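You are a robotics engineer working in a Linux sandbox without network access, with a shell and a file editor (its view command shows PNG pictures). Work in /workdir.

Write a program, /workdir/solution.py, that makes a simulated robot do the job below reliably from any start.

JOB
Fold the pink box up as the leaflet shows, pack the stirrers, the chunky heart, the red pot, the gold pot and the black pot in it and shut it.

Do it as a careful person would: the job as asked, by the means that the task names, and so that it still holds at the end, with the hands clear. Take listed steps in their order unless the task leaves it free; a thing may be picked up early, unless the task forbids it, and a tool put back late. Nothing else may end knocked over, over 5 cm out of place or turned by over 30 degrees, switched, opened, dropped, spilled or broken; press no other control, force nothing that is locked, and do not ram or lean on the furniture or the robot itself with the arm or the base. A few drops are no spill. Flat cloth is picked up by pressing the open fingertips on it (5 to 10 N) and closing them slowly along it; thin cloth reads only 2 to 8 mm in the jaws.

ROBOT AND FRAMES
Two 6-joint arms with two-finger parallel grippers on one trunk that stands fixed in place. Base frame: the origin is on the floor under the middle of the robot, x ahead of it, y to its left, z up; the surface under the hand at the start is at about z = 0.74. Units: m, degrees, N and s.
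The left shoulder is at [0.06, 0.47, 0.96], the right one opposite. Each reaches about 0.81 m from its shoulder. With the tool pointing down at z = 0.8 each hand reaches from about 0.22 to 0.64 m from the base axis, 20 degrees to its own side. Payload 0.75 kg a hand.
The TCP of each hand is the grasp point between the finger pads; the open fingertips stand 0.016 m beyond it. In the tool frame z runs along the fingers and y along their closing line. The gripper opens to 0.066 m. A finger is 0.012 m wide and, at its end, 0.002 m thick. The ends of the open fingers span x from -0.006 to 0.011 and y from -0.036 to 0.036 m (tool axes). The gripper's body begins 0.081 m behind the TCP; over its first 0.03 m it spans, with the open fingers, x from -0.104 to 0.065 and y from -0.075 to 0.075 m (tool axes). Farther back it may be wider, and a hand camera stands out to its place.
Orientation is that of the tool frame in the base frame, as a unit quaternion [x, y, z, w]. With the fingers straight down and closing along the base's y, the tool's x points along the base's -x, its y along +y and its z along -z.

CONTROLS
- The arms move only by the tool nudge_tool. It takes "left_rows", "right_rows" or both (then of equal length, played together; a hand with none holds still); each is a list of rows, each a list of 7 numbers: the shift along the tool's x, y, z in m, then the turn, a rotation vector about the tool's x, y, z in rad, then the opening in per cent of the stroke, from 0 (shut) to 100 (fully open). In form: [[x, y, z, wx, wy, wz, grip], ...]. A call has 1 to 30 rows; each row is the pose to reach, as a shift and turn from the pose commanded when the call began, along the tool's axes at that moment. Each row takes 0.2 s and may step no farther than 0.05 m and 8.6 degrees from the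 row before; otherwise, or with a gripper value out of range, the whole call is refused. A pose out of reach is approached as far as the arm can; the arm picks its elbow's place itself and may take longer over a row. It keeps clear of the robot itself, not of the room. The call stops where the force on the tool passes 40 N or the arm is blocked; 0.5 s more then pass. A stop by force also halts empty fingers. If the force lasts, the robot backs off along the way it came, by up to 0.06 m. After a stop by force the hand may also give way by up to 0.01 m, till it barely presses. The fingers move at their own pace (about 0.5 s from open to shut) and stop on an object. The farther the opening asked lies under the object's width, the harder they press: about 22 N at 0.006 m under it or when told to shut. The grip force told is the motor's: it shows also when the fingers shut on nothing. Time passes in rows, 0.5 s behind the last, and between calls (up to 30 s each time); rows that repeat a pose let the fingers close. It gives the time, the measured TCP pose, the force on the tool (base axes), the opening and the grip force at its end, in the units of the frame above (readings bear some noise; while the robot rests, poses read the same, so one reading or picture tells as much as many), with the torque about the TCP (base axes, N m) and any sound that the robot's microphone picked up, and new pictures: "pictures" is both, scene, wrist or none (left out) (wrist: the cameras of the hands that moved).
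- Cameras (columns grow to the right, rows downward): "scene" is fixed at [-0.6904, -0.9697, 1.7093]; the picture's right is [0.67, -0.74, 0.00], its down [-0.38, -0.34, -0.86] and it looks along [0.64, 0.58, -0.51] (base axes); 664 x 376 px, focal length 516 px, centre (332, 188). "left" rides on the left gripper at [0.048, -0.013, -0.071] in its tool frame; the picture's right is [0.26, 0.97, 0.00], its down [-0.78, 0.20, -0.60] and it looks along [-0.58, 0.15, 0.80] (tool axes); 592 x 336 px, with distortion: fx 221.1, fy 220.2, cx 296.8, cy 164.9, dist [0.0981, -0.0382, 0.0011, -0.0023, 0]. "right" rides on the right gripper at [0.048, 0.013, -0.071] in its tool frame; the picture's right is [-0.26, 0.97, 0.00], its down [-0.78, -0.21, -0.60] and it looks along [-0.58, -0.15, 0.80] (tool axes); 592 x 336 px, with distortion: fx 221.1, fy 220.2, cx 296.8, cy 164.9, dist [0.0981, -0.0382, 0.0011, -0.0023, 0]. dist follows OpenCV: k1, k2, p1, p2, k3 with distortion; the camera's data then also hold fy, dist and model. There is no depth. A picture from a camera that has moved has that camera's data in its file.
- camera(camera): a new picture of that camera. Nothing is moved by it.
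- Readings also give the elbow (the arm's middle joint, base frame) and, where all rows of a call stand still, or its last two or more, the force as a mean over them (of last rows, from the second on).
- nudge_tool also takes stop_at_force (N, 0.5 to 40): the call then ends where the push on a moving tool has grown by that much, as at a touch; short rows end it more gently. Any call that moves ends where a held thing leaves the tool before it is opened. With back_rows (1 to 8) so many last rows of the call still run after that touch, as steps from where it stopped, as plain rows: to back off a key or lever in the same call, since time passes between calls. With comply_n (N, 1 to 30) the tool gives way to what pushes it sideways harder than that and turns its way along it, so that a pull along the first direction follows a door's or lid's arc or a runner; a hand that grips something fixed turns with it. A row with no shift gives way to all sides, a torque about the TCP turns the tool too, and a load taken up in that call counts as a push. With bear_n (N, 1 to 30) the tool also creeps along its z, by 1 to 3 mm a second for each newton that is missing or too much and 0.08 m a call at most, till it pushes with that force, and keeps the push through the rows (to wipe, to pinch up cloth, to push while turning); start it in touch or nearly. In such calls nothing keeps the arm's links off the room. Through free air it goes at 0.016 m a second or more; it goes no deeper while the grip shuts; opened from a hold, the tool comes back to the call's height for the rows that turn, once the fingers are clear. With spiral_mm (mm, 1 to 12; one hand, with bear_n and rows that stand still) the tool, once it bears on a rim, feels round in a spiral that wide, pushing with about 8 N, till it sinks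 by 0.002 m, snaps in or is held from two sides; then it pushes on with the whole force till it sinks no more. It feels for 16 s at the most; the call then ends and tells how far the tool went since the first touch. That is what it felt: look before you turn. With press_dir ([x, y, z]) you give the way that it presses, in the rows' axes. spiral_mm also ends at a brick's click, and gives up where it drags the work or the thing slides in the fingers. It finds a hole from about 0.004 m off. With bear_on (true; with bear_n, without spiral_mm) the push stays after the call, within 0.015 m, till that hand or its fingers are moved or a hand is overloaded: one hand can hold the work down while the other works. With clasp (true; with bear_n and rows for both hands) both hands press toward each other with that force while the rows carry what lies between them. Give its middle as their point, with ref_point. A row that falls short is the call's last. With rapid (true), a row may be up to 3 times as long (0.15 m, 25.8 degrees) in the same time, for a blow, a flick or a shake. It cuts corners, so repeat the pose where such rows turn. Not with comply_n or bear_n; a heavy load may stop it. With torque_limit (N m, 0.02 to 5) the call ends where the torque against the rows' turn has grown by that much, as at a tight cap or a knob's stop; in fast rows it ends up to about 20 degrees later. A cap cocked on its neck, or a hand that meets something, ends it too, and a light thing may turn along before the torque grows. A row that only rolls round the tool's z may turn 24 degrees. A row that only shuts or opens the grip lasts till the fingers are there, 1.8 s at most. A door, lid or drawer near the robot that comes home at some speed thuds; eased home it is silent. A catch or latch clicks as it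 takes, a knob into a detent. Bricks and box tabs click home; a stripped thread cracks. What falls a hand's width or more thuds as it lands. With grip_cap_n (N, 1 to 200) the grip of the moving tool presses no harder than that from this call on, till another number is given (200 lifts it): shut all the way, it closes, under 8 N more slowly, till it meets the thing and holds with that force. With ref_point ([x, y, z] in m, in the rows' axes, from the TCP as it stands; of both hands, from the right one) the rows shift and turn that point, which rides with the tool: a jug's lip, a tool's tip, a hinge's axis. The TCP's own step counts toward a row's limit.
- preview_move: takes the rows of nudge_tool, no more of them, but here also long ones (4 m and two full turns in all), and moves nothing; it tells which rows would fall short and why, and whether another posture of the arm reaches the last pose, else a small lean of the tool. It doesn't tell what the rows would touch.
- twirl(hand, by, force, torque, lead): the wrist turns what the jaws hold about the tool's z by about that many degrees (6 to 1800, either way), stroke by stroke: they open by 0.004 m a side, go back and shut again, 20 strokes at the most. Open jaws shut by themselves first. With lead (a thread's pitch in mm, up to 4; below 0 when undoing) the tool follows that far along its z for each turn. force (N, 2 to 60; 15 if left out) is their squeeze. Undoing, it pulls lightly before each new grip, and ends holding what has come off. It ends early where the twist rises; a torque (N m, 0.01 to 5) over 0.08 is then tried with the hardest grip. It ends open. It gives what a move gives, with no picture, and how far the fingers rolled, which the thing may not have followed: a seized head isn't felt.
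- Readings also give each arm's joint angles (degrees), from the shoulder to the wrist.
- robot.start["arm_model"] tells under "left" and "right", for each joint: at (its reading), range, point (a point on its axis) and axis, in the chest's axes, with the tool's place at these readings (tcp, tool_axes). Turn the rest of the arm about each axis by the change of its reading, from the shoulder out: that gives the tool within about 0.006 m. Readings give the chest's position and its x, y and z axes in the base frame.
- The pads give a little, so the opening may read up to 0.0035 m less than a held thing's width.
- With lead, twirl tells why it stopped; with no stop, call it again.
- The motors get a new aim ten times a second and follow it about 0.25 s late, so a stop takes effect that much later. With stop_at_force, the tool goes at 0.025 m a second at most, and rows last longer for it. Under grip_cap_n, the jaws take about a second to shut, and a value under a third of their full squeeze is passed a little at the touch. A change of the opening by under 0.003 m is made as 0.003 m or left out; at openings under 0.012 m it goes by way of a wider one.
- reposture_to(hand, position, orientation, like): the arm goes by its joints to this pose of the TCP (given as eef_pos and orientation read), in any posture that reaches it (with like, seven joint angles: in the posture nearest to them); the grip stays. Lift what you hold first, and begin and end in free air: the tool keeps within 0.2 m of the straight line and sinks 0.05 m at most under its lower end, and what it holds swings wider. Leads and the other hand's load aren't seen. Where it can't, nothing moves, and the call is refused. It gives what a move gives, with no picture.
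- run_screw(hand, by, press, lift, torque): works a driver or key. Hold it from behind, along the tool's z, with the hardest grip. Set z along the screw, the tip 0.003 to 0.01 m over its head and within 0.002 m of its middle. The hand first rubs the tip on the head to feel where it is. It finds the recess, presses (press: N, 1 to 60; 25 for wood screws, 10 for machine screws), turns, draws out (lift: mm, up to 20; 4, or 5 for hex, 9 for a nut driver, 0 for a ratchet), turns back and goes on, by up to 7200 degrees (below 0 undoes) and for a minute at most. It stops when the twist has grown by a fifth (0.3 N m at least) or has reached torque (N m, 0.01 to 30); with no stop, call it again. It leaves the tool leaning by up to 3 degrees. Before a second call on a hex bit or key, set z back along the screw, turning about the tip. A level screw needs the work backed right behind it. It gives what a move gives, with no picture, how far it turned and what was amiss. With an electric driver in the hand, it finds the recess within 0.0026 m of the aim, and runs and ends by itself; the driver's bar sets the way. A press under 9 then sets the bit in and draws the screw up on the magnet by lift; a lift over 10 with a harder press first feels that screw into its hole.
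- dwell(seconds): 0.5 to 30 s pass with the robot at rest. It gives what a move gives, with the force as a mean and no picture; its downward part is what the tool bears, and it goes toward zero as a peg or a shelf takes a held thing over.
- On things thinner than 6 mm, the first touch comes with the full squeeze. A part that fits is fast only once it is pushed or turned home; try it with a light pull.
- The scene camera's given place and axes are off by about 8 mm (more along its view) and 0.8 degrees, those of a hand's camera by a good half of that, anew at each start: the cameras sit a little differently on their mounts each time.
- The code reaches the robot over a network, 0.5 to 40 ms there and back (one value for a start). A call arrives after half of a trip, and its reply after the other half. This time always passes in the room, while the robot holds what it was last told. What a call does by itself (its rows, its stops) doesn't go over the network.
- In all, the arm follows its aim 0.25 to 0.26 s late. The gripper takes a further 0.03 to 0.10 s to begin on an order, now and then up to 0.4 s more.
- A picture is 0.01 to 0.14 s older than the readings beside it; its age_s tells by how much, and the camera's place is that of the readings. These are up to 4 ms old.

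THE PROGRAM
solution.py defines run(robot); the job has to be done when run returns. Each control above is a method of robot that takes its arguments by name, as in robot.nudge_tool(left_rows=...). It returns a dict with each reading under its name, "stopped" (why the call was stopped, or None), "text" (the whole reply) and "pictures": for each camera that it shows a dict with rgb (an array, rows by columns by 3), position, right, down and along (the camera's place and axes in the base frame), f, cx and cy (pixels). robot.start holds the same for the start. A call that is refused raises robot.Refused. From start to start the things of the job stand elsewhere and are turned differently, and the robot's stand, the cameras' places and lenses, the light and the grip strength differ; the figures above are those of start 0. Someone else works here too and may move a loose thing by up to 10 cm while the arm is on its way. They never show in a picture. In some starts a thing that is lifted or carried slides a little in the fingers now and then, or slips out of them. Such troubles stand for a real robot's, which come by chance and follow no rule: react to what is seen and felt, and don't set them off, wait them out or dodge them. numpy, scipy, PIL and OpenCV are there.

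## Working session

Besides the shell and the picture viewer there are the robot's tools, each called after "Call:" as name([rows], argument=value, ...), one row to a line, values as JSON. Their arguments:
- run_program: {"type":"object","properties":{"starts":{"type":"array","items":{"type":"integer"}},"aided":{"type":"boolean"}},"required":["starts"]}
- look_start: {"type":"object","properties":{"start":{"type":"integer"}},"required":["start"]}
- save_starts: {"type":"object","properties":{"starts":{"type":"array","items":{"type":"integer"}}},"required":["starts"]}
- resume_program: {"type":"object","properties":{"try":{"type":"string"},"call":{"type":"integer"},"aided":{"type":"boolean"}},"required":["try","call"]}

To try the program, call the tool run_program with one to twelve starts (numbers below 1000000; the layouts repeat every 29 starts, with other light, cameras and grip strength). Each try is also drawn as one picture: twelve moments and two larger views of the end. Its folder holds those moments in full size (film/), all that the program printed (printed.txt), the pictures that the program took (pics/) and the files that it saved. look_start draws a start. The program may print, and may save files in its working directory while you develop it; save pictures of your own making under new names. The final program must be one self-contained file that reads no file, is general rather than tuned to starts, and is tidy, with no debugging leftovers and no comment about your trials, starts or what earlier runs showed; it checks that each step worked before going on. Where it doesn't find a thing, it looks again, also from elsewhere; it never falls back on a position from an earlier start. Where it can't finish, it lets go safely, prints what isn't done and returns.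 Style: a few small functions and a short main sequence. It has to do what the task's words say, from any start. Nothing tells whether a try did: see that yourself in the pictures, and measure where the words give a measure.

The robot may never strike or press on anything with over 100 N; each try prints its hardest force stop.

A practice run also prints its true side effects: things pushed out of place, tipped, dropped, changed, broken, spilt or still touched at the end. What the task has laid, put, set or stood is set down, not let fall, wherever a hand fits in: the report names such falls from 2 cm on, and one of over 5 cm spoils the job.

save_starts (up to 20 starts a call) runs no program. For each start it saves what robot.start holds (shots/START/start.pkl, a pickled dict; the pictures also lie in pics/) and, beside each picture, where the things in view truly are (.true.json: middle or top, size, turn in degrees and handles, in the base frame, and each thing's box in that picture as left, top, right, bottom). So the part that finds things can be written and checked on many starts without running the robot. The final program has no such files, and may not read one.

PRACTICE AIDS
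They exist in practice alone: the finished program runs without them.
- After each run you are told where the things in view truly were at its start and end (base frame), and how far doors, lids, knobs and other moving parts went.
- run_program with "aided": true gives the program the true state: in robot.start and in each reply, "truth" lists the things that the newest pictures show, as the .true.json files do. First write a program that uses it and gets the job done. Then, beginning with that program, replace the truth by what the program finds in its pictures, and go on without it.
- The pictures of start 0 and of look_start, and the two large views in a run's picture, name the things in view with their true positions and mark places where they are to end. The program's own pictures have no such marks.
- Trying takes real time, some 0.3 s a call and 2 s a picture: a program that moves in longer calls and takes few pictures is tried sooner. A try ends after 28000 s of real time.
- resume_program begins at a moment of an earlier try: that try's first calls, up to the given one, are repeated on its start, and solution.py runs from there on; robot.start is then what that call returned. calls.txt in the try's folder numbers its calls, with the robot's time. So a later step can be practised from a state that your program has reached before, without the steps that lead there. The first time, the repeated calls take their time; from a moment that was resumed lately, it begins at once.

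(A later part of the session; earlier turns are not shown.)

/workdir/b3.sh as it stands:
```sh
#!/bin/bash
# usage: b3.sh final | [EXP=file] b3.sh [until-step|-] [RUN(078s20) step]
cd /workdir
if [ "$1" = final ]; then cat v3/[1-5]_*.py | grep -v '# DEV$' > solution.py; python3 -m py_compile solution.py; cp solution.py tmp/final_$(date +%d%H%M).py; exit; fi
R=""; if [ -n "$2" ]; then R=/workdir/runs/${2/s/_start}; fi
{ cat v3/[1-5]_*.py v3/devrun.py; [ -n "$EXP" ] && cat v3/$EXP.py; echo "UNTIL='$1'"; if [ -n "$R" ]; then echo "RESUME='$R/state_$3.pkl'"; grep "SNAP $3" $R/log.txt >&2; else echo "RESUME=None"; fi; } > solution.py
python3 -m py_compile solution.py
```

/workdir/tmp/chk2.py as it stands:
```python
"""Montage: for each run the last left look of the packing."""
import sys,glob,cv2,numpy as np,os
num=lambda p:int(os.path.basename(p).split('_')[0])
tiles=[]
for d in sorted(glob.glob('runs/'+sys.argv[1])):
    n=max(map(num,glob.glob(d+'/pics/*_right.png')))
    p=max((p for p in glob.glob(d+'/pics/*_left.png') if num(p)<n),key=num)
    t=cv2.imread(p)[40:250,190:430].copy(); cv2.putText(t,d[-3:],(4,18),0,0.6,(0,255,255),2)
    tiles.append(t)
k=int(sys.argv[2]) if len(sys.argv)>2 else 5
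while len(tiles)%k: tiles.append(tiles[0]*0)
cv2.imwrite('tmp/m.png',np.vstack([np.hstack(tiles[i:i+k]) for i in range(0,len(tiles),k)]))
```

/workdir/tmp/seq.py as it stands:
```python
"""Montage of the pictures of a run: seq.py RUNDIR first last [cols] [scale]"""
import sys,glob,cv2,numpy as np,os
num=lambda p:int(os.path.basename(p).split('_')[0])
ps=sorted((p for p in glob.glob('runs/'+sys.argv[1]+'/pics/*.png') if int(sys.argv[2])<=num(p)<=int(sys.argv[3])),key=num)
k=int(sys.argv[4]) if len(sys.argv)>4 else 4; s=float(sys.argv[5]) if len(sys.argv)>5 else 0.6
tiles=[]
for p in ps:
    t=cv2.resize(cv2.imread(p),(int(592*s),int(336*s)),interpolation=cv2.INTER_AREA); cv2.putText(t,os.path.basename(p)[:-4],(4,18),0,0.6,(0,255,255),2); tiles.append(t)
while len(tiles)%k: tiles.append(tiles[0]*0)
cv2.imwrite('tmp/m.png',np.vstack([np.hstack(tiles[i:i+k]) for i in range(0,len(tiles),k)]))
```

Call:
run_program(starts=[147,148,149,150,151,152,153,154,155,156])

```text
start 147: the program ran to its end; ended at 1477 s after 749 calls; force stops 1, the hardest at 40 N; side effects: none; picture: runs/092_start147/film.png
truly, at the start (base frame, m): pink box middle [0.379, -0.1, 0.741], turned 153.0 degrees; stirrers middle [0.325, 0.311, 0.748], turned -90.0 degrees; pink box inside top [0.379, -0.102, 0.743], turned 153.0 degrees; chunky heart middle [0.402, 0.305, 0.749], turned -86.0 degrees; red pot middle [0.394, 0.149, 0.755], turned -108.0 degrees; gold pot middle [0.52, 0.116, 0.755], turned 116.0 degrees; black pot middle [0.525, 0.27, 0.755], turned 175.0 degrees; pink box right side middle [0.27, -0.045, 0.741], turned to 0.0 degrees (shut 90.0, open 0.0); pink box right front ear middle [0.321, 0.055, 0.741], turned to -0.0 degrees (shut 90.0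, open 0.0); pink box right back ear middle [0.22, -0.145, 0.741], turned to 0.0 degrees (shut 90.0, open 0.0); pink box front wall middle [0.43, 0.0, 0.741], turned to -0.0 degrees (shut 90.0, open 0.0); pink box wall top middle [0.443, 0.026, 0.741], turned to -0.0 degrees (shut 90.0, open 0.0); pink box back wall middle [0.329, -0.201, 0.741], turned to -0.0 degrees (shut 90.0, open 0.0); pink box inner wall middle [0.455, 0.051, 0.741], turned to -0.0 degrees (shut 90.0, open 0.0); pink box left side middle [0.489, -0.155, 0.741], turned to 0.0 degrees (shut 90.0, open 0.0); pink box right lid wing middle [0.18, -0.249, 0.741], turned to 0.0 degrees (shut 90.0, open 0.0)
truly, at the end (base frame, m): pink box back wall middle [0.381, -0.157, 0.767], turned to 87.7 degrees (shut 90.0, open 0.0); pink box lid middle [0.382, -0.076, 0.789], turned to 94.6 degrees (shut 90.0, open 0.0); pink box wall top middle [0.384, 0.014, 0.792], turned to 91.0 degrees (shut 90.0, open 0.0); pink box right lid wing middle [0.291, -0.072, 0.769], turned to 93.0 degrees (shut 90.0, open 0.0); pink box right side middle [0.286, -0.068, 0.767], turned to 89.6 degrees (shut 90.0, open 0.0); pink box front wall middle [0.384, 0.018, 0.767], turned to 89.5 degrees (shut 90.0, open 0.0); pink box inner wall middle [0.384, 0.011, 0.767], turned to 89.4 degrees (shut 90.0, open 0.0); pink box left side middle [0.479, -0.07, 0.767], turned to 89.6 degrees (shut 90.0, open 0.0); box leaflet middle [0.677, -0.13, 0.873], turned -84.0 degrees
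truly, parts that move: pink box right side turns from 90 (shut) to 0 (open) degrees: 0 at the start, 0 to 126.5 on the way, 89.6 at the end; pink box right front ear turns from 90 (shut) to 0 (open) degrees: -0 at the start, -0.3 to 148.2 on the way, 89.6 at the end; pink box right back ear turns from 90 (shut) to 0 (open) degrees: 0 at the start, 0 to 148 on the way, 89.5 at the end; pink box front wall turns from 90 (shut) to 0 (open) degrees: -0 at the start, -2 to 90.8 on the way, 89.5 at the end; pink box wall top turns from 90 (shut) to 0 (open) degrees: -0 at the start, -0.2 to 93.8 on the way, 91 at the end; pink box back wall turns from 90 (shut) to 0 (open) degrees: -0 at the start, -1 to 90.5 on the way, 87.7 at the end; pink box inner wall turns from 90 (shut) to 0 (open) degrees: -0 at the start, -0.9 to 109.7 on the way, 89.4 at the end; pink box left side turns from 90 (shut) to 0 (open) degrees: 0 at the start, 0 to 140.7 on the way, 89.6 at the end

start 148: the program ran to its end; ended at 1381 s after 686 calls; force stops 1, the hardest at 40 N; side effects: none; picture: runs/092_start148/film.png
truly, at the start (base frame, m): pink box middle [0.4, -0.047, 0.741], turned 162.0 degrees; stirrers middle [0.489, 0.291, 0.748], turned -86.0 degrees; pink box inside top [0.4, -0.049, 0.743], turned 162.0 degrees; chunky heart middle [0.306, 0.36, 0.749], turned -64.0 degrees; red pot middle [0.431, 0.301, 0.755], turned -57.0 degrees; gold pot middle [0.351, 0.206, 0.755], turned 49.0 degrees; black pot middle [0.558, 0.278, 0.755], turned 60.0 degrees; pink box right side middle [0.284, -0.01, 0.741], turned to 0.0 degrees (shut 90.0, open 0.0); pink box right back ear middle [0.25, -0.117, 0.741], turned to 0.0 degrees (shut 90.0, open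 0.0); pink box right front ear middle [0.318, 0.097, 0.741], turned to -0.0 degrees (shut 90.0, open 0.0); pink box back wall middle [0.366, -0.154, 0.741], turned to -0.0 degrees (shut 90.0, open 0.0); pink box front wall middle [0.434, 0.06, 0.741], turned to -0.0 degrees (shut 90.0, open 0.0); pink box wall top middle [0.443, 0.088, 0.741], turned to -0.0 degrees (shut 90.0, open 0.0); pink box inner wall middle [0.451, 0.115, 0.741], turned to -0.0 degrees (shut 90.0, open 0.0); pink box right lid wing middle [0.226, -0.225, 0.741], turned to 0.0 degrees (shut 90.0, open 0.0); pink box left side middle [0.517, -0.084, 0.741], turned to 0.0 degrees (shut 90.0, open 0.0)
truly, at the end (base frame, m): pink box back wall middle [0.37, -0.153, 0.767], turned to 87.6 degrees (shut 90.0, open 0.0); pink box lid middle [0.369, -0.072, 0.789], turned to 94.7 degrees (shut 90.0, open 0.0); pink box wall top middle [0.369, 0.018, 0.793], turned to 88.3 degrees (shut 90.0, open 0.0); pink box right lid wing middle [0.277, -0.07, 0.769], turned to 89.3 degrees (shut 90.0, open 0.0); pink box right side middle [0.273, -0.065, 0.767], turned to 89.7 degrees (shut 90.0, open 0.0); pink box front wall middle [0.369, 0.022, 0.767], turned to 89.4 degrees (shut 90.0, open 0.0); pink box inner wall middle [0.369, 0.015, 0.768], turned to 90.9 degrees (shut 90.0, open 0.0); pink box left side middle [0.466, -0.065, 0.767], turned to 89.7 degrees (shut 90.0, open 0.0)
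truly, parts that move: pink box right side turns from 90 (shut) to 0 (open) degrees: 0 at the start, 0 to 131 on the way, 89.7 at the end; pink box right back ear turns from 90 (shut) to 0 (open) degrees: 0 at the start, -1.1 to 148.1 on the way, 89.5 at the end; pink box right front ear turns from 90 (shut) to 0 (open) degrees: -0 at the start, -0.9 to 147.7 on the way, 89.6 at the end; pink box back wall turns from 90 (shut) to 0 (open) degrees: -0 at the start, -1.8 to 90.5 on the way, 87.6 at the end; pink box front wall turns from 90 (shut) to 0 (open) degrees: -0 at the start, -1.2 to 91.1 on the way, 89.4 at the end; pink box wall top turns from 90 (shut) to 0 (open) degrees: -0 at the start, -0.1 to 92 on the way, 88.3 at the end; pink box inner wall turns from 90 (shut) to 0 (open) degrees: -0 at the start, -1.4 to 110.2 on the way, 90.9 at the end; pink box right lid wing turns from 90 (shut) to 0 (open) degrees: 0 at the start, 0 to 153.1 on the way, 89.3 at the end

start 149: the program ran to its end; ended at 1498 s after 758 calls; force stops 3, the hardest at 40 N; side effects: none; picture: runs/092_start149/film.png
truly, at the start (base frame, m): pink box middle [0.428, -0.074, 0.741], turned -180.0 degrees; stirrers middle [0.353, 0.224, 0.748], turned 93.0 degrees; pink box inside top [0.428, -0.076, 0.743], turned -180.0 degrees; chunky heart middle [0.371, 0.36, 0.749], turned 138.0 degrees; red pot middle [0.527, 0.258, 0.755], turned 6.0 degrees; gold pot middle [0.601, 0.267, 0.755], turned 123.0 degrees; black pot middle [0.541, 0.185, 0.755], turned -5.0 degrees; pink box inner wall middle [0.428, 0.095, 0.741], turned to -0.0 degrees (shut 90.0, open 0.0); pink box right front ear middle [0.306, 0.038, 0.741], turned to -0.0 degrees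 (shut 90.0, open 0.0); pink box right side middle [0.306, -0.075, 0.741], turned to 0.0 degrees (shut 90.0, open 0.0); pink box wall top middle [0.428, 0.067, 0.741], turned to -0.0 degrees (shut 90.0, open 0.0); pink box front wall middle [0.428, 0.038, 0.741], turned to -0.0 degrees (shut 90.0, open 0.0); pink box right back ear middle [0.306, -0.186, 0.741], turned to 0.0 degrees (shut 90.0, open 0.0); pink box left front ear middle [0.55, 0.038, 0.741], turned to -0.0 degrees (shut 90.0, open 0.0); pink box back wall middle [0.428, -0.187, 0.741], turned to -0.0 degrees (shut 90.0, open 0.0); pink box left side middle [0.55, -0.074, 0.741], turned to 0.0 degrees (shut 90.0, open 0.0)
truly, at the end (base frame, m): pink box back wall middle [0.369, -0.153, 0.767], turned to 87.6 degrees (shut 90.0, open 0.0); pink box lid middle [0.369, -0.072, 0.789], turned to 94.7 degrees (shut 90.0, open 0.0); pink box wall top middle [0.368, 0.019, 0.793], turned to 90.0 degrees (shut 90.0, open 0.0); pink box right lid wing middle [0.277, -0.07, 0.769], turned to 90.5 degrees (shut 90.0, open 0.0); pink box right side middle [0.272, -0.066, 0.767], turned to 89.7 degrees (shut 90.0, open 0.0); pink box front wall middle [0.368, 0.022, 0.767], turned to 89.4 degrees (shut 90.0, open 0.0); pink box inner wall middle [0.368, 0.015, 0.767], turned to 89.2 degrees (shut 90.0, open 0.0); pink box left side middle [0.465, -0.064, 0.767], turned to 89.7 degrees (shut 90.0, open 0.0)
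truly, parts that move: pink box inner wall turns from 90 (shut) to 0 (open) degrees: -0 at the start, -1.3 to 109.5 on the way, 89.2 at the end; pink box right front ear turns from 90 (shut) to 0 (open) degrees: -0 at the start, -1 to 147.3 on the way, 89.6 at the end; pink box right side turns from 90 (shut) to 0 (open) degrees: 0 at the start, 0 to 133.8 on the way, 89.7 at the end; pink box wall top turns from 90 (shut) to 0 (open) degrees: -0 at the start, -0.1 to 93.8 on the way, 90 at the end; pink box front wall turns from 90 (shut) to 0 (open) degrees: -0 at the start, -0.8 to 90.6 on the way, 89.4 at the end; pink box right back ear turns from 90 (shut) to 0 (open) degrees: 0 at the start, -1 to 148.1 on the way, 89.5 at the end; pink box left front ear turns from 90 (shut) to 0 (open) degrees: -0 at the start, -16 to 145 on the way, 89.6 at the end; pink box back wall turns from 90 (shut) to 0 (open) degrees: -0 at the start, -1.2 to 90.5 on the way, 87.6 at the end

start 150: the program ran to its end; ended at 1482 s after 746 calls; force stops 0; side effects: none; picture: runs/092_start150/film.png
truly, at the start (base frame, m): pink box middle [0.396, -0.075, 0.741], turned 148.0 degrees; stirrers middle [0.395, 0.352, 0.748], turned -92.0 degrees; pink box inside top [0.395, -0.077, 0.743], turned 148.0 degrees; chunky heart middle [0.443, 0.194, 0.749], turned -50.0 degrees; red pot middle [0.322, 0.194, 0.755], turned 56.0 degrees; gold pot middle [0.28, 0.343, 0.755], turned 98.0 degrees; black pot middle [0.545, 0.132, 0.755], turned -78.0 degrees; pink box right side middle [0.292, -0.011, 0.741], turned to 0.0 degrees (shut 90.0, open 0.0); pink box right back ear middle [0.234, -0.107, 0.741], turned to 0.0 degrees (shut 90.0, open 0.0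); pink box right front ear middle [0.351, 0.084, 0.741], turned to -0.0 degrees (shut 90.0, open 0.0); pink box back wall middle [0.338, -0.171, 0.741], turned to -0.0 degrees (shut 90.0, open 0.0); pink box front wall middle [0.455, 0.021, 0.741], turned to -0.0 degrees (shut 90.0, open 0.0); pink box wall top middle [0.47, 0.045, 0.741], turned to -0.0 degrees (shut 90.0, open 0.0); pink box right lid wing middle [0.185, -0.207, 0.741], turned to 0.0 degrees (shut 90.0, open 0.0); pink box inner wall middle [0.485, 0.069, 0.741], turned to -0.0 degrees (shut 90.0, open 0.0); pink box lid middle [0.282, -0.262, 0.741], turned to 0.0 degrees (shut 90.0, open 0.0)
truly, at the end (base frame, m): pink box back wall middle [0.381, -0.153, 0.767], turned to 87.6 degrees (shut 90.0, open 0.0); pink box lid middle [0.381, -0.072, 0.789], turned to 94.7 degrees (shut 90.0, open 0.0); pink box wall top middle [0.381, 0.018, 0.793], turned to 87.5 degrees (shut 90.0, open 0.0); pink box right lid wing middle [0.289, -0.07, 0.769], turned to 88.9 degrees (shut 90.0, open 0.0); pink box right side middle [0.284, -0.066, 0.767], turned to 89.7 degrees (shut 90.0, open 0.0); pink box front wall middle [0.381, 0.021, 0.767], turned to 89.4 degrees (shut 90.0, open 0.0); pink box inner wall middle [0.381, 0.014, 0.768], turned to 91.7 degrees (shut 90.0, open 0.0); pink box left side middle [0.478, -0.065, 0.767], turned to 89.7 degrees (shut 90.0, open 0.0)
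truly, parts that move: pink box right side turns from 90 (shut) to 0 (open) degrees: 0 at the start, 0 to 134.9 on the way, 89.7 at the end; pink box right back ear turns from 90 (shut) to 0 (open) degrees: 0 at the start, -1.2 to 147.8 on the way, 89.5 at the end; pink box right front ear turns from 90 (shut) to 0 (open) degrees: -0 at the start, -1.2 to 147.5 on the way, 89.6 at the end; pink box back wall turns from 90 (shut) to 0 (open) degrees: -0 at the start, -0.3 to 90.5 on the way, 87.6 at the end; pink box front wall turns from 90 (shut) to 0 (open) degrees: -0 at the start, -2 to 91.5 on the way, 89.4 at the end; pink box wall top turns from 90 (shut) to 0 (open) degrees: -0 at the start, -0.1 to 91 on the way, 87.5 at the end; pink box right lid wing turns from 90 (shut) to 0 (open) degrees: 0 at the start, 0 to 151.1 on the way, 88.9 at the end; pink box inner wall turns from 90 (shut) to 0 (open) degrees: -0 at the start, -1.2 to 110.3 on the way, 91.7 at the end

start 151: the program ran to its end; ended at 1436 s after 730 calls; force stops 0; side effects: none; picture: runs/092_start151/film.png
truly, at the start (base frame, m): pink box middle [0.418, -0.027, 0.741], turned 179.0 degrees; stirrers middle [0.563, 0.289, 0.748], turned -175.0 degrees; pink box inside top [0.418, -0.029, 0.743], turned 179.0 degrees; chunky heart middle [0.38, 0.311, 0.749], turned -162.0 degrees; red pot middle [0.3, 0.185, 0.755], turned 52.0 degrees; gold pot middle [0.284, 0.333, 0.755], turned -79.0 degrees; black pot middle [0.385, 0.194, 0.755], turned 39.0 degrees; pink box right side middle [0.296, -0.024, 0.741], turned to 0.0 degrees (shut 90.0, open 0.0); pink box right front ear middle [0.299, 0.088, 0.741], turned to -0.0 degrees (shut 90.0, open 0.0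); pink box right back ear middle [0.294, -0.136, 0.741], turned to 0.0 degrees (shut 90.0, open 0.0); pink box front wall middle [0.421, 0.085, 0.741], turned to -0.0 degrees (shut 90.0, open 0.0); pink box wall top middle [0.421, 0.114, 0.741], turned to -0.0 degrees (shut 90.0, open 0.0); pink box back wall middle [0.416, -0.139, 0.741], turned to -0.0 degrees (shut 90.0, open 0.0); pink box inner wall middle [0.422, 0.143, 0.741], turned to -0.0 degrees (shut 90.0, open 0.0); pink box right lid wing middle [0.302, -0.247, 0.741], turned to 0.0 degrees (shut 90.0, open 0.0); pink box left side middle [0.54, -0.03, 0.741], turned to 0.0 degrees (shut 90.0, open 0.0)
truly, at the end (base frame, m): pink box back wall middle [0.372, -0.155, 0.767], turned to 87.7 degrees (shut 90.0, open 0.0); pink box lid middle [0.372, -0.075, 0.789], turned to 94.6 degrees (shut 90.0, open 0.0); pink box right lid wing middle [0.281, -0.072, 0.769], turned to 92.5 degrees (shut 90.0, open 0.0); pink box wall top middle [0.372, 0.016, 0.793], turned to 89.2 degrees (shut 90.0, open 0.0); pink box right side middle [0.275, -0.067, 0.767], turned to 89.7 degrees (shut 90.0, open 0.0); pink box front wall middle [0.372, 0.019, 0.767], turned to 89.4 degrees (shut 90.0, open 0.0); pink box inner wall middle [0.372, 0.012, 0.768], turned to 90.0 degrees (shut 90.0, open 0.0); pink box left side middle [0.469, -0.068, 0.767], turned to 89.7 degrees (shut 90.0, open 0.0)
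truly, parts that move: pink box right side turns from 90 (shut) to 0 (open) degrees: 0 at the start, 0 to 132.5 on the way, 89.7 at the end; pink box right front ear turns from 90 (shut) to 0 (open) degrees: -0 at the start, -0.4 to 147.2 on the way, 89.6 at the end; pink box right back ear turns from 90 (shut) to 0 (open) degrees: 0 at the start, -0.1 to 147.9 on the way, 89.5 at the end; pink box front wall turns from 90 (shut) to 0 (open) degrees: -0 at the start, -2.1 to 90.7 on the way, 89.4 at the end; pink box wall top turns from 90 (shut) to 0 (open) degrees: -0 at the start, -0.1 to 92.4 on the way, 89.2 at the end; pink box back wall turns from 90 (shut) to 0 (open) degrees: -0 at the start, -0.2 to 90.5 on the way, 87.7 at the end; pink box inner wall turns from 90 (shut) to 0 (open) degrees: -0 at the start, -0.8 to 109.2 on the way, 90 at the end; pink box right lid wing turns from 90 (shut) to 0 (open) degrees: 0 at the start, 0 to 156.7 on the way, 92.5 at the end

start 152: the program ran to its end; ended at 1454 s after 746 calls; force stops 0; side effects: none; picture: runs/092_start152/film.png
truly, at the start (base frame, m): pink box middle [0.414, -0.136, 0.741], turned 170.0 degrees; stirrers middle [0.528, 0.24, 0.748], turned -75.0 degrees; pink box inside top [0.414, -0.138, 0.743], turned 170.0 degrees; chunky heart middle [0.631, 0.252, 0.749], turned 89.0 degrees; red pot middle [0.349, 0.149, 0.755], turned 163.0 degrees; gold pot middle [0.499, 0.35, 0.755], turned 85.0 degrees; black pot middle [0.485, 0.124, 0.755], turned 43.0 degrees; pink box right front ear middle [0.312, -0.005, 0.741], turned to -0.0 degrees (shut 90.0, open 0.0); pink box right side middle [0.293, -0.116, 0.741], turned to 0.0 degrees (shut 90.0, open 0.0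); pink box front wall middle [0.433, -0.026, 0.741], turned to -0.0 degrees (shut 90.0, open 0.0); pink box wall top middle [0.438, 0.003, 0.741], turned to -0.0 degrees (shut 90.0, open 0.0); pink box inner wall middle [0.442, 0.031, 0.741], turned to -0.0 degrees (shut 90.0, open 0.0); pink box right back ear middle [0.275, -0.226, 0.741], turned to 0.0 degrees (shut 90.0, open 0.0); pink box back wall middle [0.395, -0.247, 0.741], turned to -0.0 degrees (shut 90.0, open 0.0); pink box left front ear middle [0.553, -0.046, 0.741], turned to -0.0 degrees (shut 90.0, open 0.0); pink box left side middle [0.534, -0.157, 0.741], turned to 0.0 degrees (shut 90.0, open 0.0)
truly, at the end (base frame, m): pink box middle [0.38, -0.069, 0.741], turned 180.0 degrees; pink box back wall middle [0.379, -0.157, 0.767], turned to 87.7 degrees (shut 90.0, open 0.0); pink box lid middle [0.38, -0.077, 0.789], turned to 94.6 degrees (shut 90.0, open 0.0); pink box wall top middle [0.381, 0.014, 0.793], turned to 89.8 degrees (shut 90.0, open 0.0); pink box right lid wing middle [0.289, -0.073, 0.769], turned to 93.6 degrees (shut 90.0, open 0.0); pink box right side middle [0.283, -0.069, 0.767], turned to 89.7 degrees (shut 90.0, open 0.0); pink box front wall middle [0.381, 0.017, 0.767], turned to 89.4 degrees (shut 90.0, open 0.0); pink box inner wall middle [0.381, 0.01, 0.767], turned to 89.4 degrees (shut 90.0, open 0.0); pink box left side middle [0.477, -0.07, 0.767], turned to 89.7 degrees (shut 90.0, open 0.0)
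truly, parts that move: pink box right front ear turns from 90 (shut) to 0 (open) degrees: -0 at the start, -1.4 to 147.4 on the way, 89.6 at the end; pink box right side turns from 90 (shut) to 0 (open) degrees: 0 at the start, 0 to 133.8 on the way, 89.7 at the end; pink box front wall turns from 90 (shut) to 0 (open) degrees: -0 at the start, -1.7 to 90.8 on the way, 89.4 at the end; pink box wall top turns from 90 (shut) to 0 (open) degrees: -0 at the start, -0.1 to 93.1 on the way, 89.8 at the end; pink box inner wall turns from 90 (shut) to 0 (open) degrees: -0 at the start, -0.7 to 109.7 on the way, 89.4 at the end; pink box right back ear turns from 90 (shut) to 0 (open) degrees: 0 at the start, -1.4 to 147.9 on the way, 89.5 at the end; pink box back wall turns from 90 (shut) to 0 (open) degrees: -0 at the start, -1.6 to 90.5 on the way, 87.7 at the end; pink box left front ear turns from 90 (shut) to 0 (open) degrees: -0 at the start, -11 to 145.4 on the way, 89.6 at the end

start 153: the program ran to its end; ended at 1531 s after 772 calls; force stops 1, the hardest at 40 N; side effects: none; picture: runs/092_start153/film.png
truly, at the start (base frame, m): pink box middle [0.33, -0.06, 0.741], turned 152.0 degrees; stirrers middle [0.371, 0.363, 0.748], turned -174.0 degrees; pink box inside top [0.33, -0.062, 0.743], turned 152.0 degrees; chunky heart middle [0.565, 0.283, 0.749], turned 124.0 degrees; red pot middle [0.477, 0.354, 0.755], turned -44.0 degrees; gold pot middle [0.345, 0.183, 0.755], turned -3.0 degrees; black pot middle [0.472, 0.25, 0.755], turned 11.0 degrees; pink box right side middle [0.222, -0.003, 0.741], turned to 0.0 degrees (shut 90.0, open 0.0); pink box front wall middle [0.383, 0.039, 0.741], turned to -0.0 degrees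 (shut 90.0, open 0.0); pink box right front ear middle [0.275, 0.096, 0.741], turned to -0.0 degrees (shut 90.0, open 0.0); pink box wall top middle [0.396, 0.065, 0.741], turned to -0.0 degrees (shut 90.0, open 0.0); pink box inner wall middle [0.41, 0.09, 0.741], turned to -0.0 degrees (shut 90.0, open 0.0); pink box back wall middle [0.278, -0.159, 0.741], turned to -0.0 degrees (shut 90.0, open 0.0); pink box right back ear middle [0.17, -0.102, 0.741], turned to 0.0 degrees (shut 90.0, open 0.0); pink box left side middle [0.438, -0.117, 0.741], turned to 0.0 degrees (shut 90.0, open 0.0); pink box left front ear middle [0.491, -0.018, 0.741], turned to -0.0 degrees (shut 90.0, open 0.0)
truly, at the end (base frame, m): pink box middle [0.375, -0.069, 0.741], turned 180.0 degrees; pink box back wall middle [0.375, -0.156, 0.767], turned to 87.7 degrees (shut 90.0, open 0.0); pink box lid middle [0.375, -0.076, 0.789], turned to 94.6 degrees (shut 90.0, open 0.0); pink box right lid wing middle [0.284, -0.073, 0.769], turned to 93.6 degrees (shut 90.0, open 0.0); pink box wall top middle [0.375, 0.015, 0.793], turned to 89.0 degrees (shut 90.0, open 0.0); pink box right side middle [0.278, -0.069, 0.767], turned to 89.7 degrees (shut 90.0, open 0.0); pink box front wall middle [0.375, 0.018, 0.767], turned to 89.4 degrees (shut 90.0, open 0.0); pink box inner wall middle [0.375, 0.011, 0.768], turned to 90.4 degrees (shut 90.0, open 0.0); pink box left side middle [0.472, -0.069, 0.767], turned to 89.7 degrees (shut 90.0, open 0.0)
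truly, parts that move: pink box right side turns from 90 (shut) to 0 (open) degrees: 0 at the start, 0 to 133.9 on the way, 89.7 at the end; pink box front wall turns from 90 (shut) to 0 (open) degrees: -0 at the start, -1.8 to 94.2 on the way, 89.4 at the end; pink box right front ear turns from 90 (shut) to 0 (open) degrees: -0 at the start, -0.8 to 147.9 on the way, 89.6 at the end; pink box wall top turns from 90 (shut) to 0 (open) degrees: -0 at the start, -0.1 to 92.1 on the way, 89 at the end; pink box inner wall turns from 90 (shut) to 0 (open) degrees: -0 at the start, -1.2 to 110.6 on the way, 90.4 at the end; pink box back wall turns from 90 (shut) to 0 (open) degrees: -0 at the start, -0.2 to 90.5 on the way, 87.7 at the end; pink box right back ear turns from 90 (shut) to 0 (open) degrees: 0 at the start, -0.8 to 148.3 on the way, 89.5 at the end; pink box left side turns from 90 (shut) to 0 (open) degrees: 0 at the start, 0 to 141.2 on the way, 89.7 at the end

start 154: the program ran to its end; ended at 1614 s after 841 calls; force stops 0; side effects: none; picture: runs/092_start154/film.png
truly, at the start (base frame, m): pink box middle [0.447, -0.141, 0.741], turned 158.0 degrees; stirrers middle [0.477, 0.207, 0.748], turned 13.0 degrees; pink box inside top [0.446, -0.142, 0.743], turned 158.0 degrees; chunky heart middle [0.331, 0.122, 0.749], turned -47.0 degrees; red pot middle [0.543, 0.114, 0.755], turned 64.0 degrees; gold pot middle [0.345, 0.326, 0.755], turned 81.0 degrees; black pot middle [0.653, 0.201, 0.755], turned -97.0 degrees; pink box right side middle [0.333, -0.094, 0.741], turned to 0.0 degrees (shut 90.0, open 0.0); pink box right front ear middle [0.376, 0.01, 0.741], turned to -0.0 degrees (shut 90.0, open 0.0);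 pink box right back ear middle [0.291, -0.198, 0.741], turned to 0.0 degrees (shut 90.0, open 0.0); pink box front wall middle [0.489, -0.037, 0.741], turned to -0.0 degrees (shut 90.0, open 0.0); pink box wall top middle [0.5, -0.01, 0.741], turned to -0.0 degrees (shut 90.0, open 0.0); pink box back wall middle [0.404, -0.245, 0.741], turned to -0.0 degrees (shut 90.0, open 0.0); pink box inner wall middle [0.511, 0.016, 0.741], turned to -0.0 degrees (shut 90.0, open 0.0); pink box right lid wing middle [0.259, -0.304, 0.741], turned to 0.0 degrees (shut 90.0, open 0.0); pink box lid middle [0.364, -0.344, 0.741], turned to 0.0 degrees (shut 90.0, open 0.0)
truly, at the end (base frame, m): pink box back wall middle [0.373, -0.153, 0.767], turned to 87.6 degrees (shut 90.0, open 0.0); pink box lid middle [0.372, -0.072, 0.789], turned to 94.7 degrees (shut 90.0, open 0.0); pink box wall top middle [0.371, 0.018, 0.792], turned to 90.7 degrees (shut 90.0, open 0.0); pink box right lid wing middle [0.279, -0.071, 0.769], turned to 88.0 degrees (shut 90.0, open 0.0); pink box right side middle [0.275, -0.067, 0.767], turned to 89.7 degrees (shut 90.0, open 0.0); pink box front wall middle [0.371, 0.022, 0.767], turned to 89.4 degrees (shut 90.0, open 0.0); pink box inner wall middle [0.371, 0.015, 0.767], turned to 88.5 degrees (shut 90.0, open 0.0); pink box left side middle [0.469, -0.064, 0.767], turned to 89.7 degrees (shut 90.0, open 0.0)
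truly, parts that move: pink box right side turns from 90 (shut) to 0 (open) degrees: 0 at the start, 0 to 132.2 on the way, 89.7 at the end; pink box right front ear turns from 90 (shut) to 0 (open) degrees: -0 at the start, -1.3 to 147.1 on the way, 89.6 at the end; pink box right back ear turns from 90 (shut) to 0 (open) degrees: 0 at the start, -1.3 to 147.7 on the way, 89.5 at the end; pink box front wall turns from 90 (shut) to 0 (open) degrees: -0 at the start, -1.2 to 90.7 on the way, 89.4 at the end; pink box wall top turns from 90 (shut) to 0 (open) degrees: -0 at the start, -0.1 to 93.7 on the way, 90.7 at the end; pink box back wall turns from 90 (shut) to 0 (open) degrees: -0 at the start, -0.9 to 90.5 on the way, 87.6 at the end; pink box inner wall turns from 90 (shut) to 0 (open) degrees: -0 at the start, -0.9 to 109.9 on the way, 88.5 at the end; pink box right lid wing turns from 90 (shut) to 0 (open) degrees: 0 at the start, 0 to 145.3 on the way, 88 at the end

start 155: the program ran to its end; ended at 1484 s after 735 calls; force stops 0; side effects: none; picture: runs/092_start155/film.png
truly, at the start (base frame, m): pink box middle [0.427, -0.152, 0.741], turned 175.0 degrees; stirrers middle [0.451, 0.107, 0.748], turned -165.0 degrees; pink box inside top [0.427, -0.153, 0.743], turned 175.0 degrees; chunky heart middle [0.325, 0.323, 0.749], turned 41.0 degrees; red pot middle [0.317, 0.232, 0.755], turned 138.0 degrees; gold pot middle [0.64, 0.243, 0.755], turned 167.0 degrees; black pot middle [0.493, 0.285, 0.755], turned 2.0 degrees; pink box right front ear middle [0.315, -0.029, 0.741], turned to -0.0 degrees (shut 90.0, open 0.0); pink box front wall middle [0.437, -0.04, 0.741], turned to -0.0 degrees (shut 90.0, open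 0.0); pink box wall top middle [0.439, -0.011, 0.741], turned to -0.0 degrees (shut 90.0, open 0.0); pink box inner wall middle [0.442, 0.017, 0.741], turned to -0.0 degrees (shut 90.0, open 0.0); pink box right side middle [0.305, -0.141, 0.741], turned to 0.0 degrees (shut 90.0, open 0.0); pink box left front ear middle [0.558, -0.05, 0.741], turned to -0.0 degrees (shut 90.0, open 0.0); pink box right back ear middle [0.296, -0.252, 0.741], turned to 0.0 degrees (shut 90.0, open 0.0); pink box left side middle [0.549, -0.162, 0.741], turned to 0.0 degrees (shut 90.0, open 0.0); pink box back wall middle [0.417, -0.264, 0.741], turned to -0.0 degrees (shut 90.0, open 0.0)
truly, at the end (base frame, m): pink box back wall middle [0.372, -0.155, 0.767], turned to 87.9 degrees (shut 90.0, open 0.0); pink box lid middle [0.372, -0.075, 0.789], turned to 94.4 degrees (shut 90.0, open 0.0); pink box wall top middle [0.373, 0.016, 0.793], turned to 89.6 degrees (shut 90.0, open 0.0); pink box right lid wing middle [0.282, -0.072, 0.769], turned to 93.4 degrees (shut 90.0, open 0.0); pink box right side middle [0.276, -0.067, 0.767], turned to 89.6 degrees (shut 90.0, open 0.0); pink box front wall middle [0.373, 0.019, 0.767], turned to 89.4 degrees (shut 90.0, open 0.0); pink box inner wall middle [0.373, 0.012, 0.767], turned to 89.6 degrees (shut 90.0, open 0.0); pink box left side middle [0.469, -0.068, 0.767], turned to 89.6 degrees (shut 90.0, open 0.0)
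truly, parts that move: pink box right front ear turns from 90 (shut) to 0 (open) degrees: -0 at the start, -1 to 147.6 on the way, 89.6 at the end; pink box front wall turns from 90 (shut) to 0 (open) degrees: -0 at the start, -1.1 to 92.3 on the way, 89.4 at the end; pink box wall top turns from 90 (shut) to 0 (open) degrees: -0 at the start, -0.1 to 93.2 on the way, 89.6 at the end; pink box inner wall turns from 90 (shut) to 0 (open) degrees: -0 at the start, -1 to 109.7 on the way, 89.6 at the end; pink box right side turns from 90 (shut) to 0 (open) degrees: 0 at the start, 0 to 132.1 on the way, 89.6 at the end; pink box left front ear turns from 90 (shut) to 0 (open) degrees: -0 at the start, -13.3 to 146.2 on the way, 89.6 at the end; pink box right back ear turns from 90 (shut) to 0 (open) degrees: 0 at the start, -1.1 to 148.1 on the way, 89.7 at the end; pink box left side turns from 90 (shut) to 0 (open) degrees: 0 at the start, 0 to 141 on the way, 89.6 at the end

start 156: the program ran to its end; ended at 1465 s after 746 calls; force stops 1, the hardest at 40 N; side effects: none; picture: runs/092_start156/film.png
truly, at the start (base frame, m): pink box middle [0.345, -0.037, 0.741], turned 166.0 degrees; stirrers middle [0.307, 0.361, 0.748], turned 99.0 degrees; pink box inside top [0.344, -0.039, 0.743], turned 166.0 degrees; chunky heart middle [0.427, 0.292, 0.749], turned -54.0 degrees; red pot middle [0.362, 0.206, 0.755], turned 173.0 degrees; gold pot middle [0.585, 0.246, 0.755], turned 53.0 degrees; black pot middle [0.507, 0.189, 0.755], turned -34.0 degrees; pink box right side middle [0.226, -0.008, 0.741], turned to 0.0 degrees (shut 90.0, open 0.0); pink box right front ear middle [0.254, 0.102, 0.741], turned to -0.0 degrees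 (shut 90.0, open 0.0); pink box front wall middle [0.372, 0.072, 0.741], turned to -0.0 degrees (shut 90.0, open 0.0); pink box wall top middle [0.379, 0.1, 0.741], turned to -0.0 degrees (shut 90.0, open 0.0); pink box right back ear middle [0.199, -0.116, 0.741], turned to 0.0 degrees (shut 90.0, open 0.0); pink box back wall middle [0.318, -0.146, 0.741], turned to -0.0 degrees (shut 90.0, open 0.0); pink box inner wall middle [0.386, 0.127, 0.741], turned to -0.0 degrees (shut 90.0, open 0.0); pink box left side middle [0.463, -0.067, 0.741], turned to 0.0 degrees (shut 90.0, open 0.0); pink box left front ear middle [0.49, 0.043, 0.741], turned to -0.0 degrees (shut 90.0, open 0.0)
truly, at the end (base frame, m): pink box back wall middle [0.373, -0.157, 0.767], turned to 87.7 degrees (shut 90.0, open 0.0); pink box lid middle [0.373, -0.076, 0.789], turned to 94.6 degrees (shut 90.0, open 0.0); pink box wall top middle [0.373, 0.015, 0.793], turned to 88.9 degrees (shut 90.0, open 0.0); pink box right lid wing middle [0.282, -0.073, 0.769], turned to 92.8 degrees (shut 90.0, open 0.0); pink box right side middle [0.276, -0.068, 0.767], turned to 89.7 degrees (shut 90.0, open 0.0); pink box front wall middle [0.373, 0.018, 0.767], turned to 89.4 degrees (shut 90.0, open 0.0); pink box inner wall middle [0.373, 0.011, 0.768], turned to 90.3 degrees (shut 90.0, open 0.0); pink box left side middle [0.47, -0.07, 0.767], turned to 89.7 degrees (shut 90.0, open 0.0)
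truly, parts that move: pink box right side turns from 90 (shut) to 0 (open) degrees: 0 at the start, 0 to 128.9 on the way, 89.7 at the end; pink box right front ear turns from 90 (shut) to 0 (open) degrees: -0 at the start, -1.3 to 147.9 on the way, 89.6 at the end; pink box front wall turns from 90 (shut) to 0 (open) degrees: -0 at the start, -1.7 to 90.7 on the way, 89.4 at the end; pink box wall top turns from 90 (shut) to 0 (open) degrees: -0 at the start, -0.1 to 92.5 on the way, 88.9 at the end; pink box right back ear turns from 90 (shut) to 0 (open) degrees: 0 at the start, -1.3 to 148.1 on the way, 89.5 at the end; pink box back wall turns from 90 (shut) to 0 (open) degrees: -0 at the start, -0.1 to 90.5 on the way, 87.7 at the end; pink box inner wall turns from 90 (shut) to 0 (open) degrees: -0 at the start, -0.9 to 109.8 on the way, 90.3 at the end; pink box left side turns from 90 (shut) to 0 (open) degrees: 0 at the start, 0 to 142.1 on the way, 89.7 at the end
```

```bash
cd /workdir
cp solution.py tmp/final_ok_092.py; cat runs/092_*/printed.txt; python3 tmp/chk2.py '092_*' 5; for d in runs/092_start154 runs/092_start150; do grep -E "dwell" $d/calls.txt | awk '{printf "%s@%d ", $1,$2}'; echo; done; grep -c . runs/092_start154/calls.txt; ls runs/092_start154/pics | grep png | awk -F_ '{printf "%s%s ", $1, substr($2,1,1)}'
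```

```text
42@82 59@118 74@149 118@225 133@255 148@285 177@331 204@382 216@418 235@458 247@494 269@540 285@579 329@652 366@722 385@773 430@863 445@895 635@1174 652@1210 667@1242 686@1282 833@1600 
57@104 72@133 101@184 118@219 133@249 148@279 177@324 204@374 216@410 235@451 247@487 269@532 285@563 301@601 341@668 378@734 397@785 443@873 458@904 473@935 515@1009 532@1045 547@1076 566@1115 581@1148 738@1467 
841
000l 000r 000s 006r 008r 011r 013r 016r 021l 023l 026l 028l 031l 035r 037r 059r 081r 099r 102r 111r 113r 131r 150r 167r 186r 188r 197r 199r 216r 218r 226r 228r 245r 258r 263r 279r 292r 299r 316r 322l 334r 336r 345r 352l 396r 398r 400r 418r 424r 441r 443r 451r 453r 468r 485r 501r 503r 511r 513r 527r 539r 552r 564r 576r 589r 601r 613r 626r 638r 656r 664r 666r 668r 677r 679r 696r 714r 729r 731r 749r 751r 759r 762l 764l 766l 768l 770l 773l 775l 786l 788l 790l 792l 794l 806l 808l 810l 812l 814l 825l 827l 829l 831l 833l 845l 847l 849l 851l 853l 864l 866l 869r 871l 883l 891l 901l 
```

View /workdir/tmp/m.png

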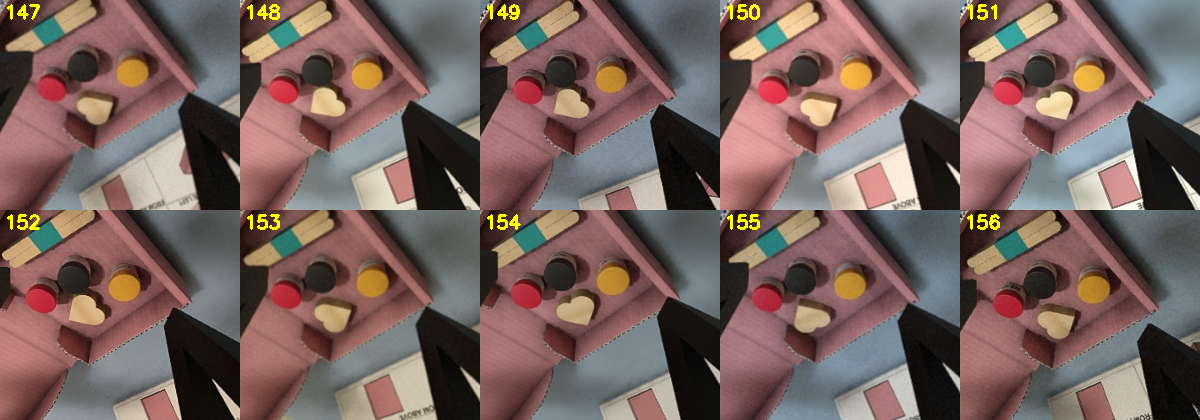

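```bash
cd /workdir && python3 tmp/seq.py 092_start154 510 732 5 0.5; for s in 147 148 149 153 156; do echo "$s: $(awk '{c=substr($4,1,3); if (c=="rep" && p=="nud") printf "%s@%d ", $1, $2; p=c}' runs/092_start$s/calls.txt)"; done
```

```text
147: 102@179 323@626 504@980 
148: 120@227 478@956 
149: 120@223 339@667 491@964 505@986 519@1009 
153: 28@50 128@223 602@1169 
156: 42@73 112@192 132@229 191@335 
```

View /workdir/tmp/m.png

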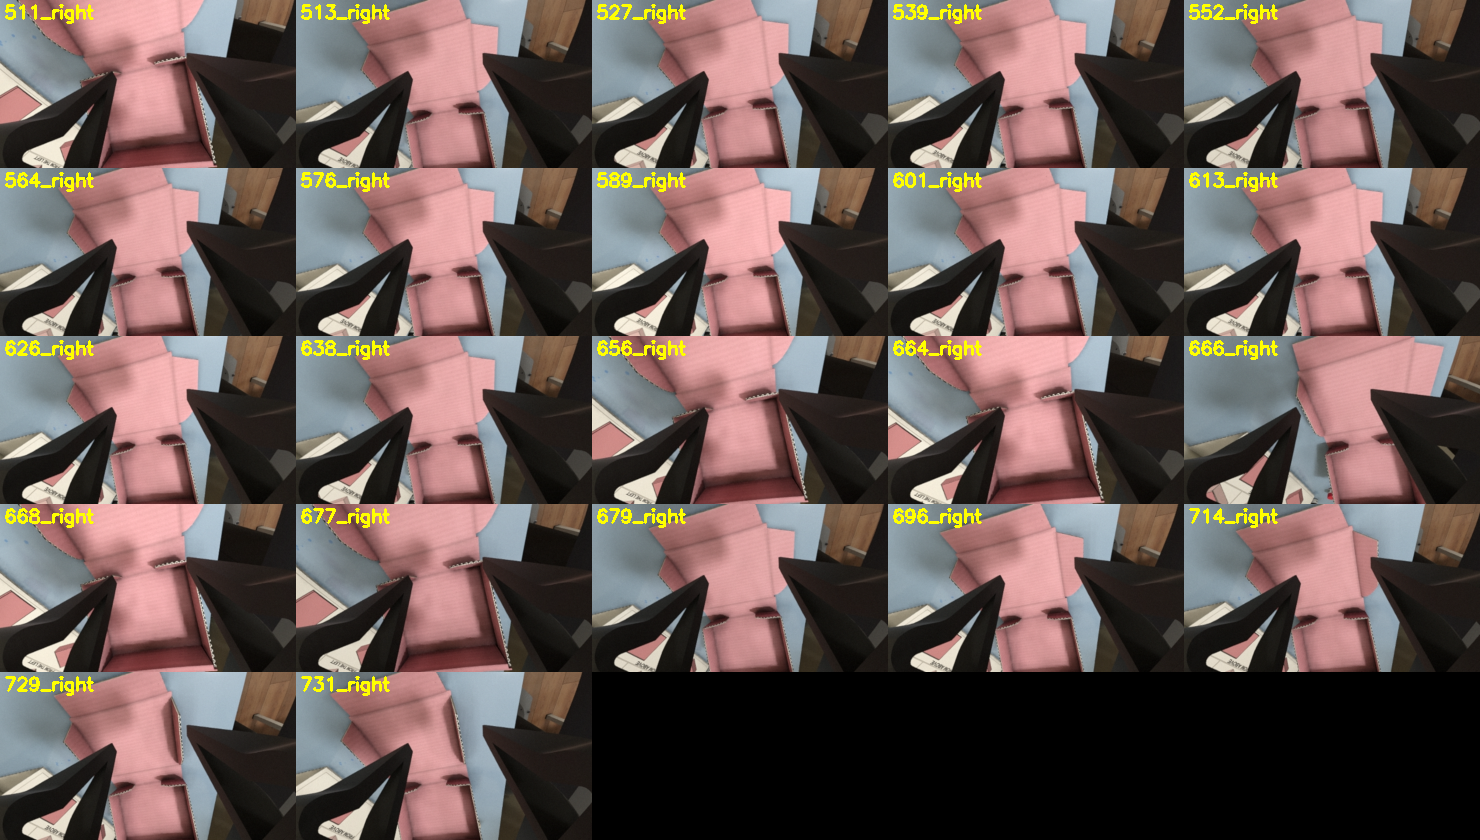

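```bash
cd /workdir && ./b3.sh pack_things; awk '$4=="camera"{printf "%s ", $1}' runs/092_start154/calls.txt
```

```text
5 7 9 11 13 17 19 21 23 25 28 30 47 64 79 81 89 91 106 123 138 155 157 165 167 182 184 192 194 209 221 225 240 252 258 274 280 291 293 301 308 350 352 354 371 377 392 394 402 404 418 435 450 452 460 462 475 487 499 511 523 535 547 559 571 583 601 609 611 613 621 623 640 657 672 674 691 693 701 704 706 708 710 712 714 716 727 729 731 733 735 746 748 750 752 754 765 767 769 771 773 784 786 788 790 792 803 805 808 810 821 829 839 
```

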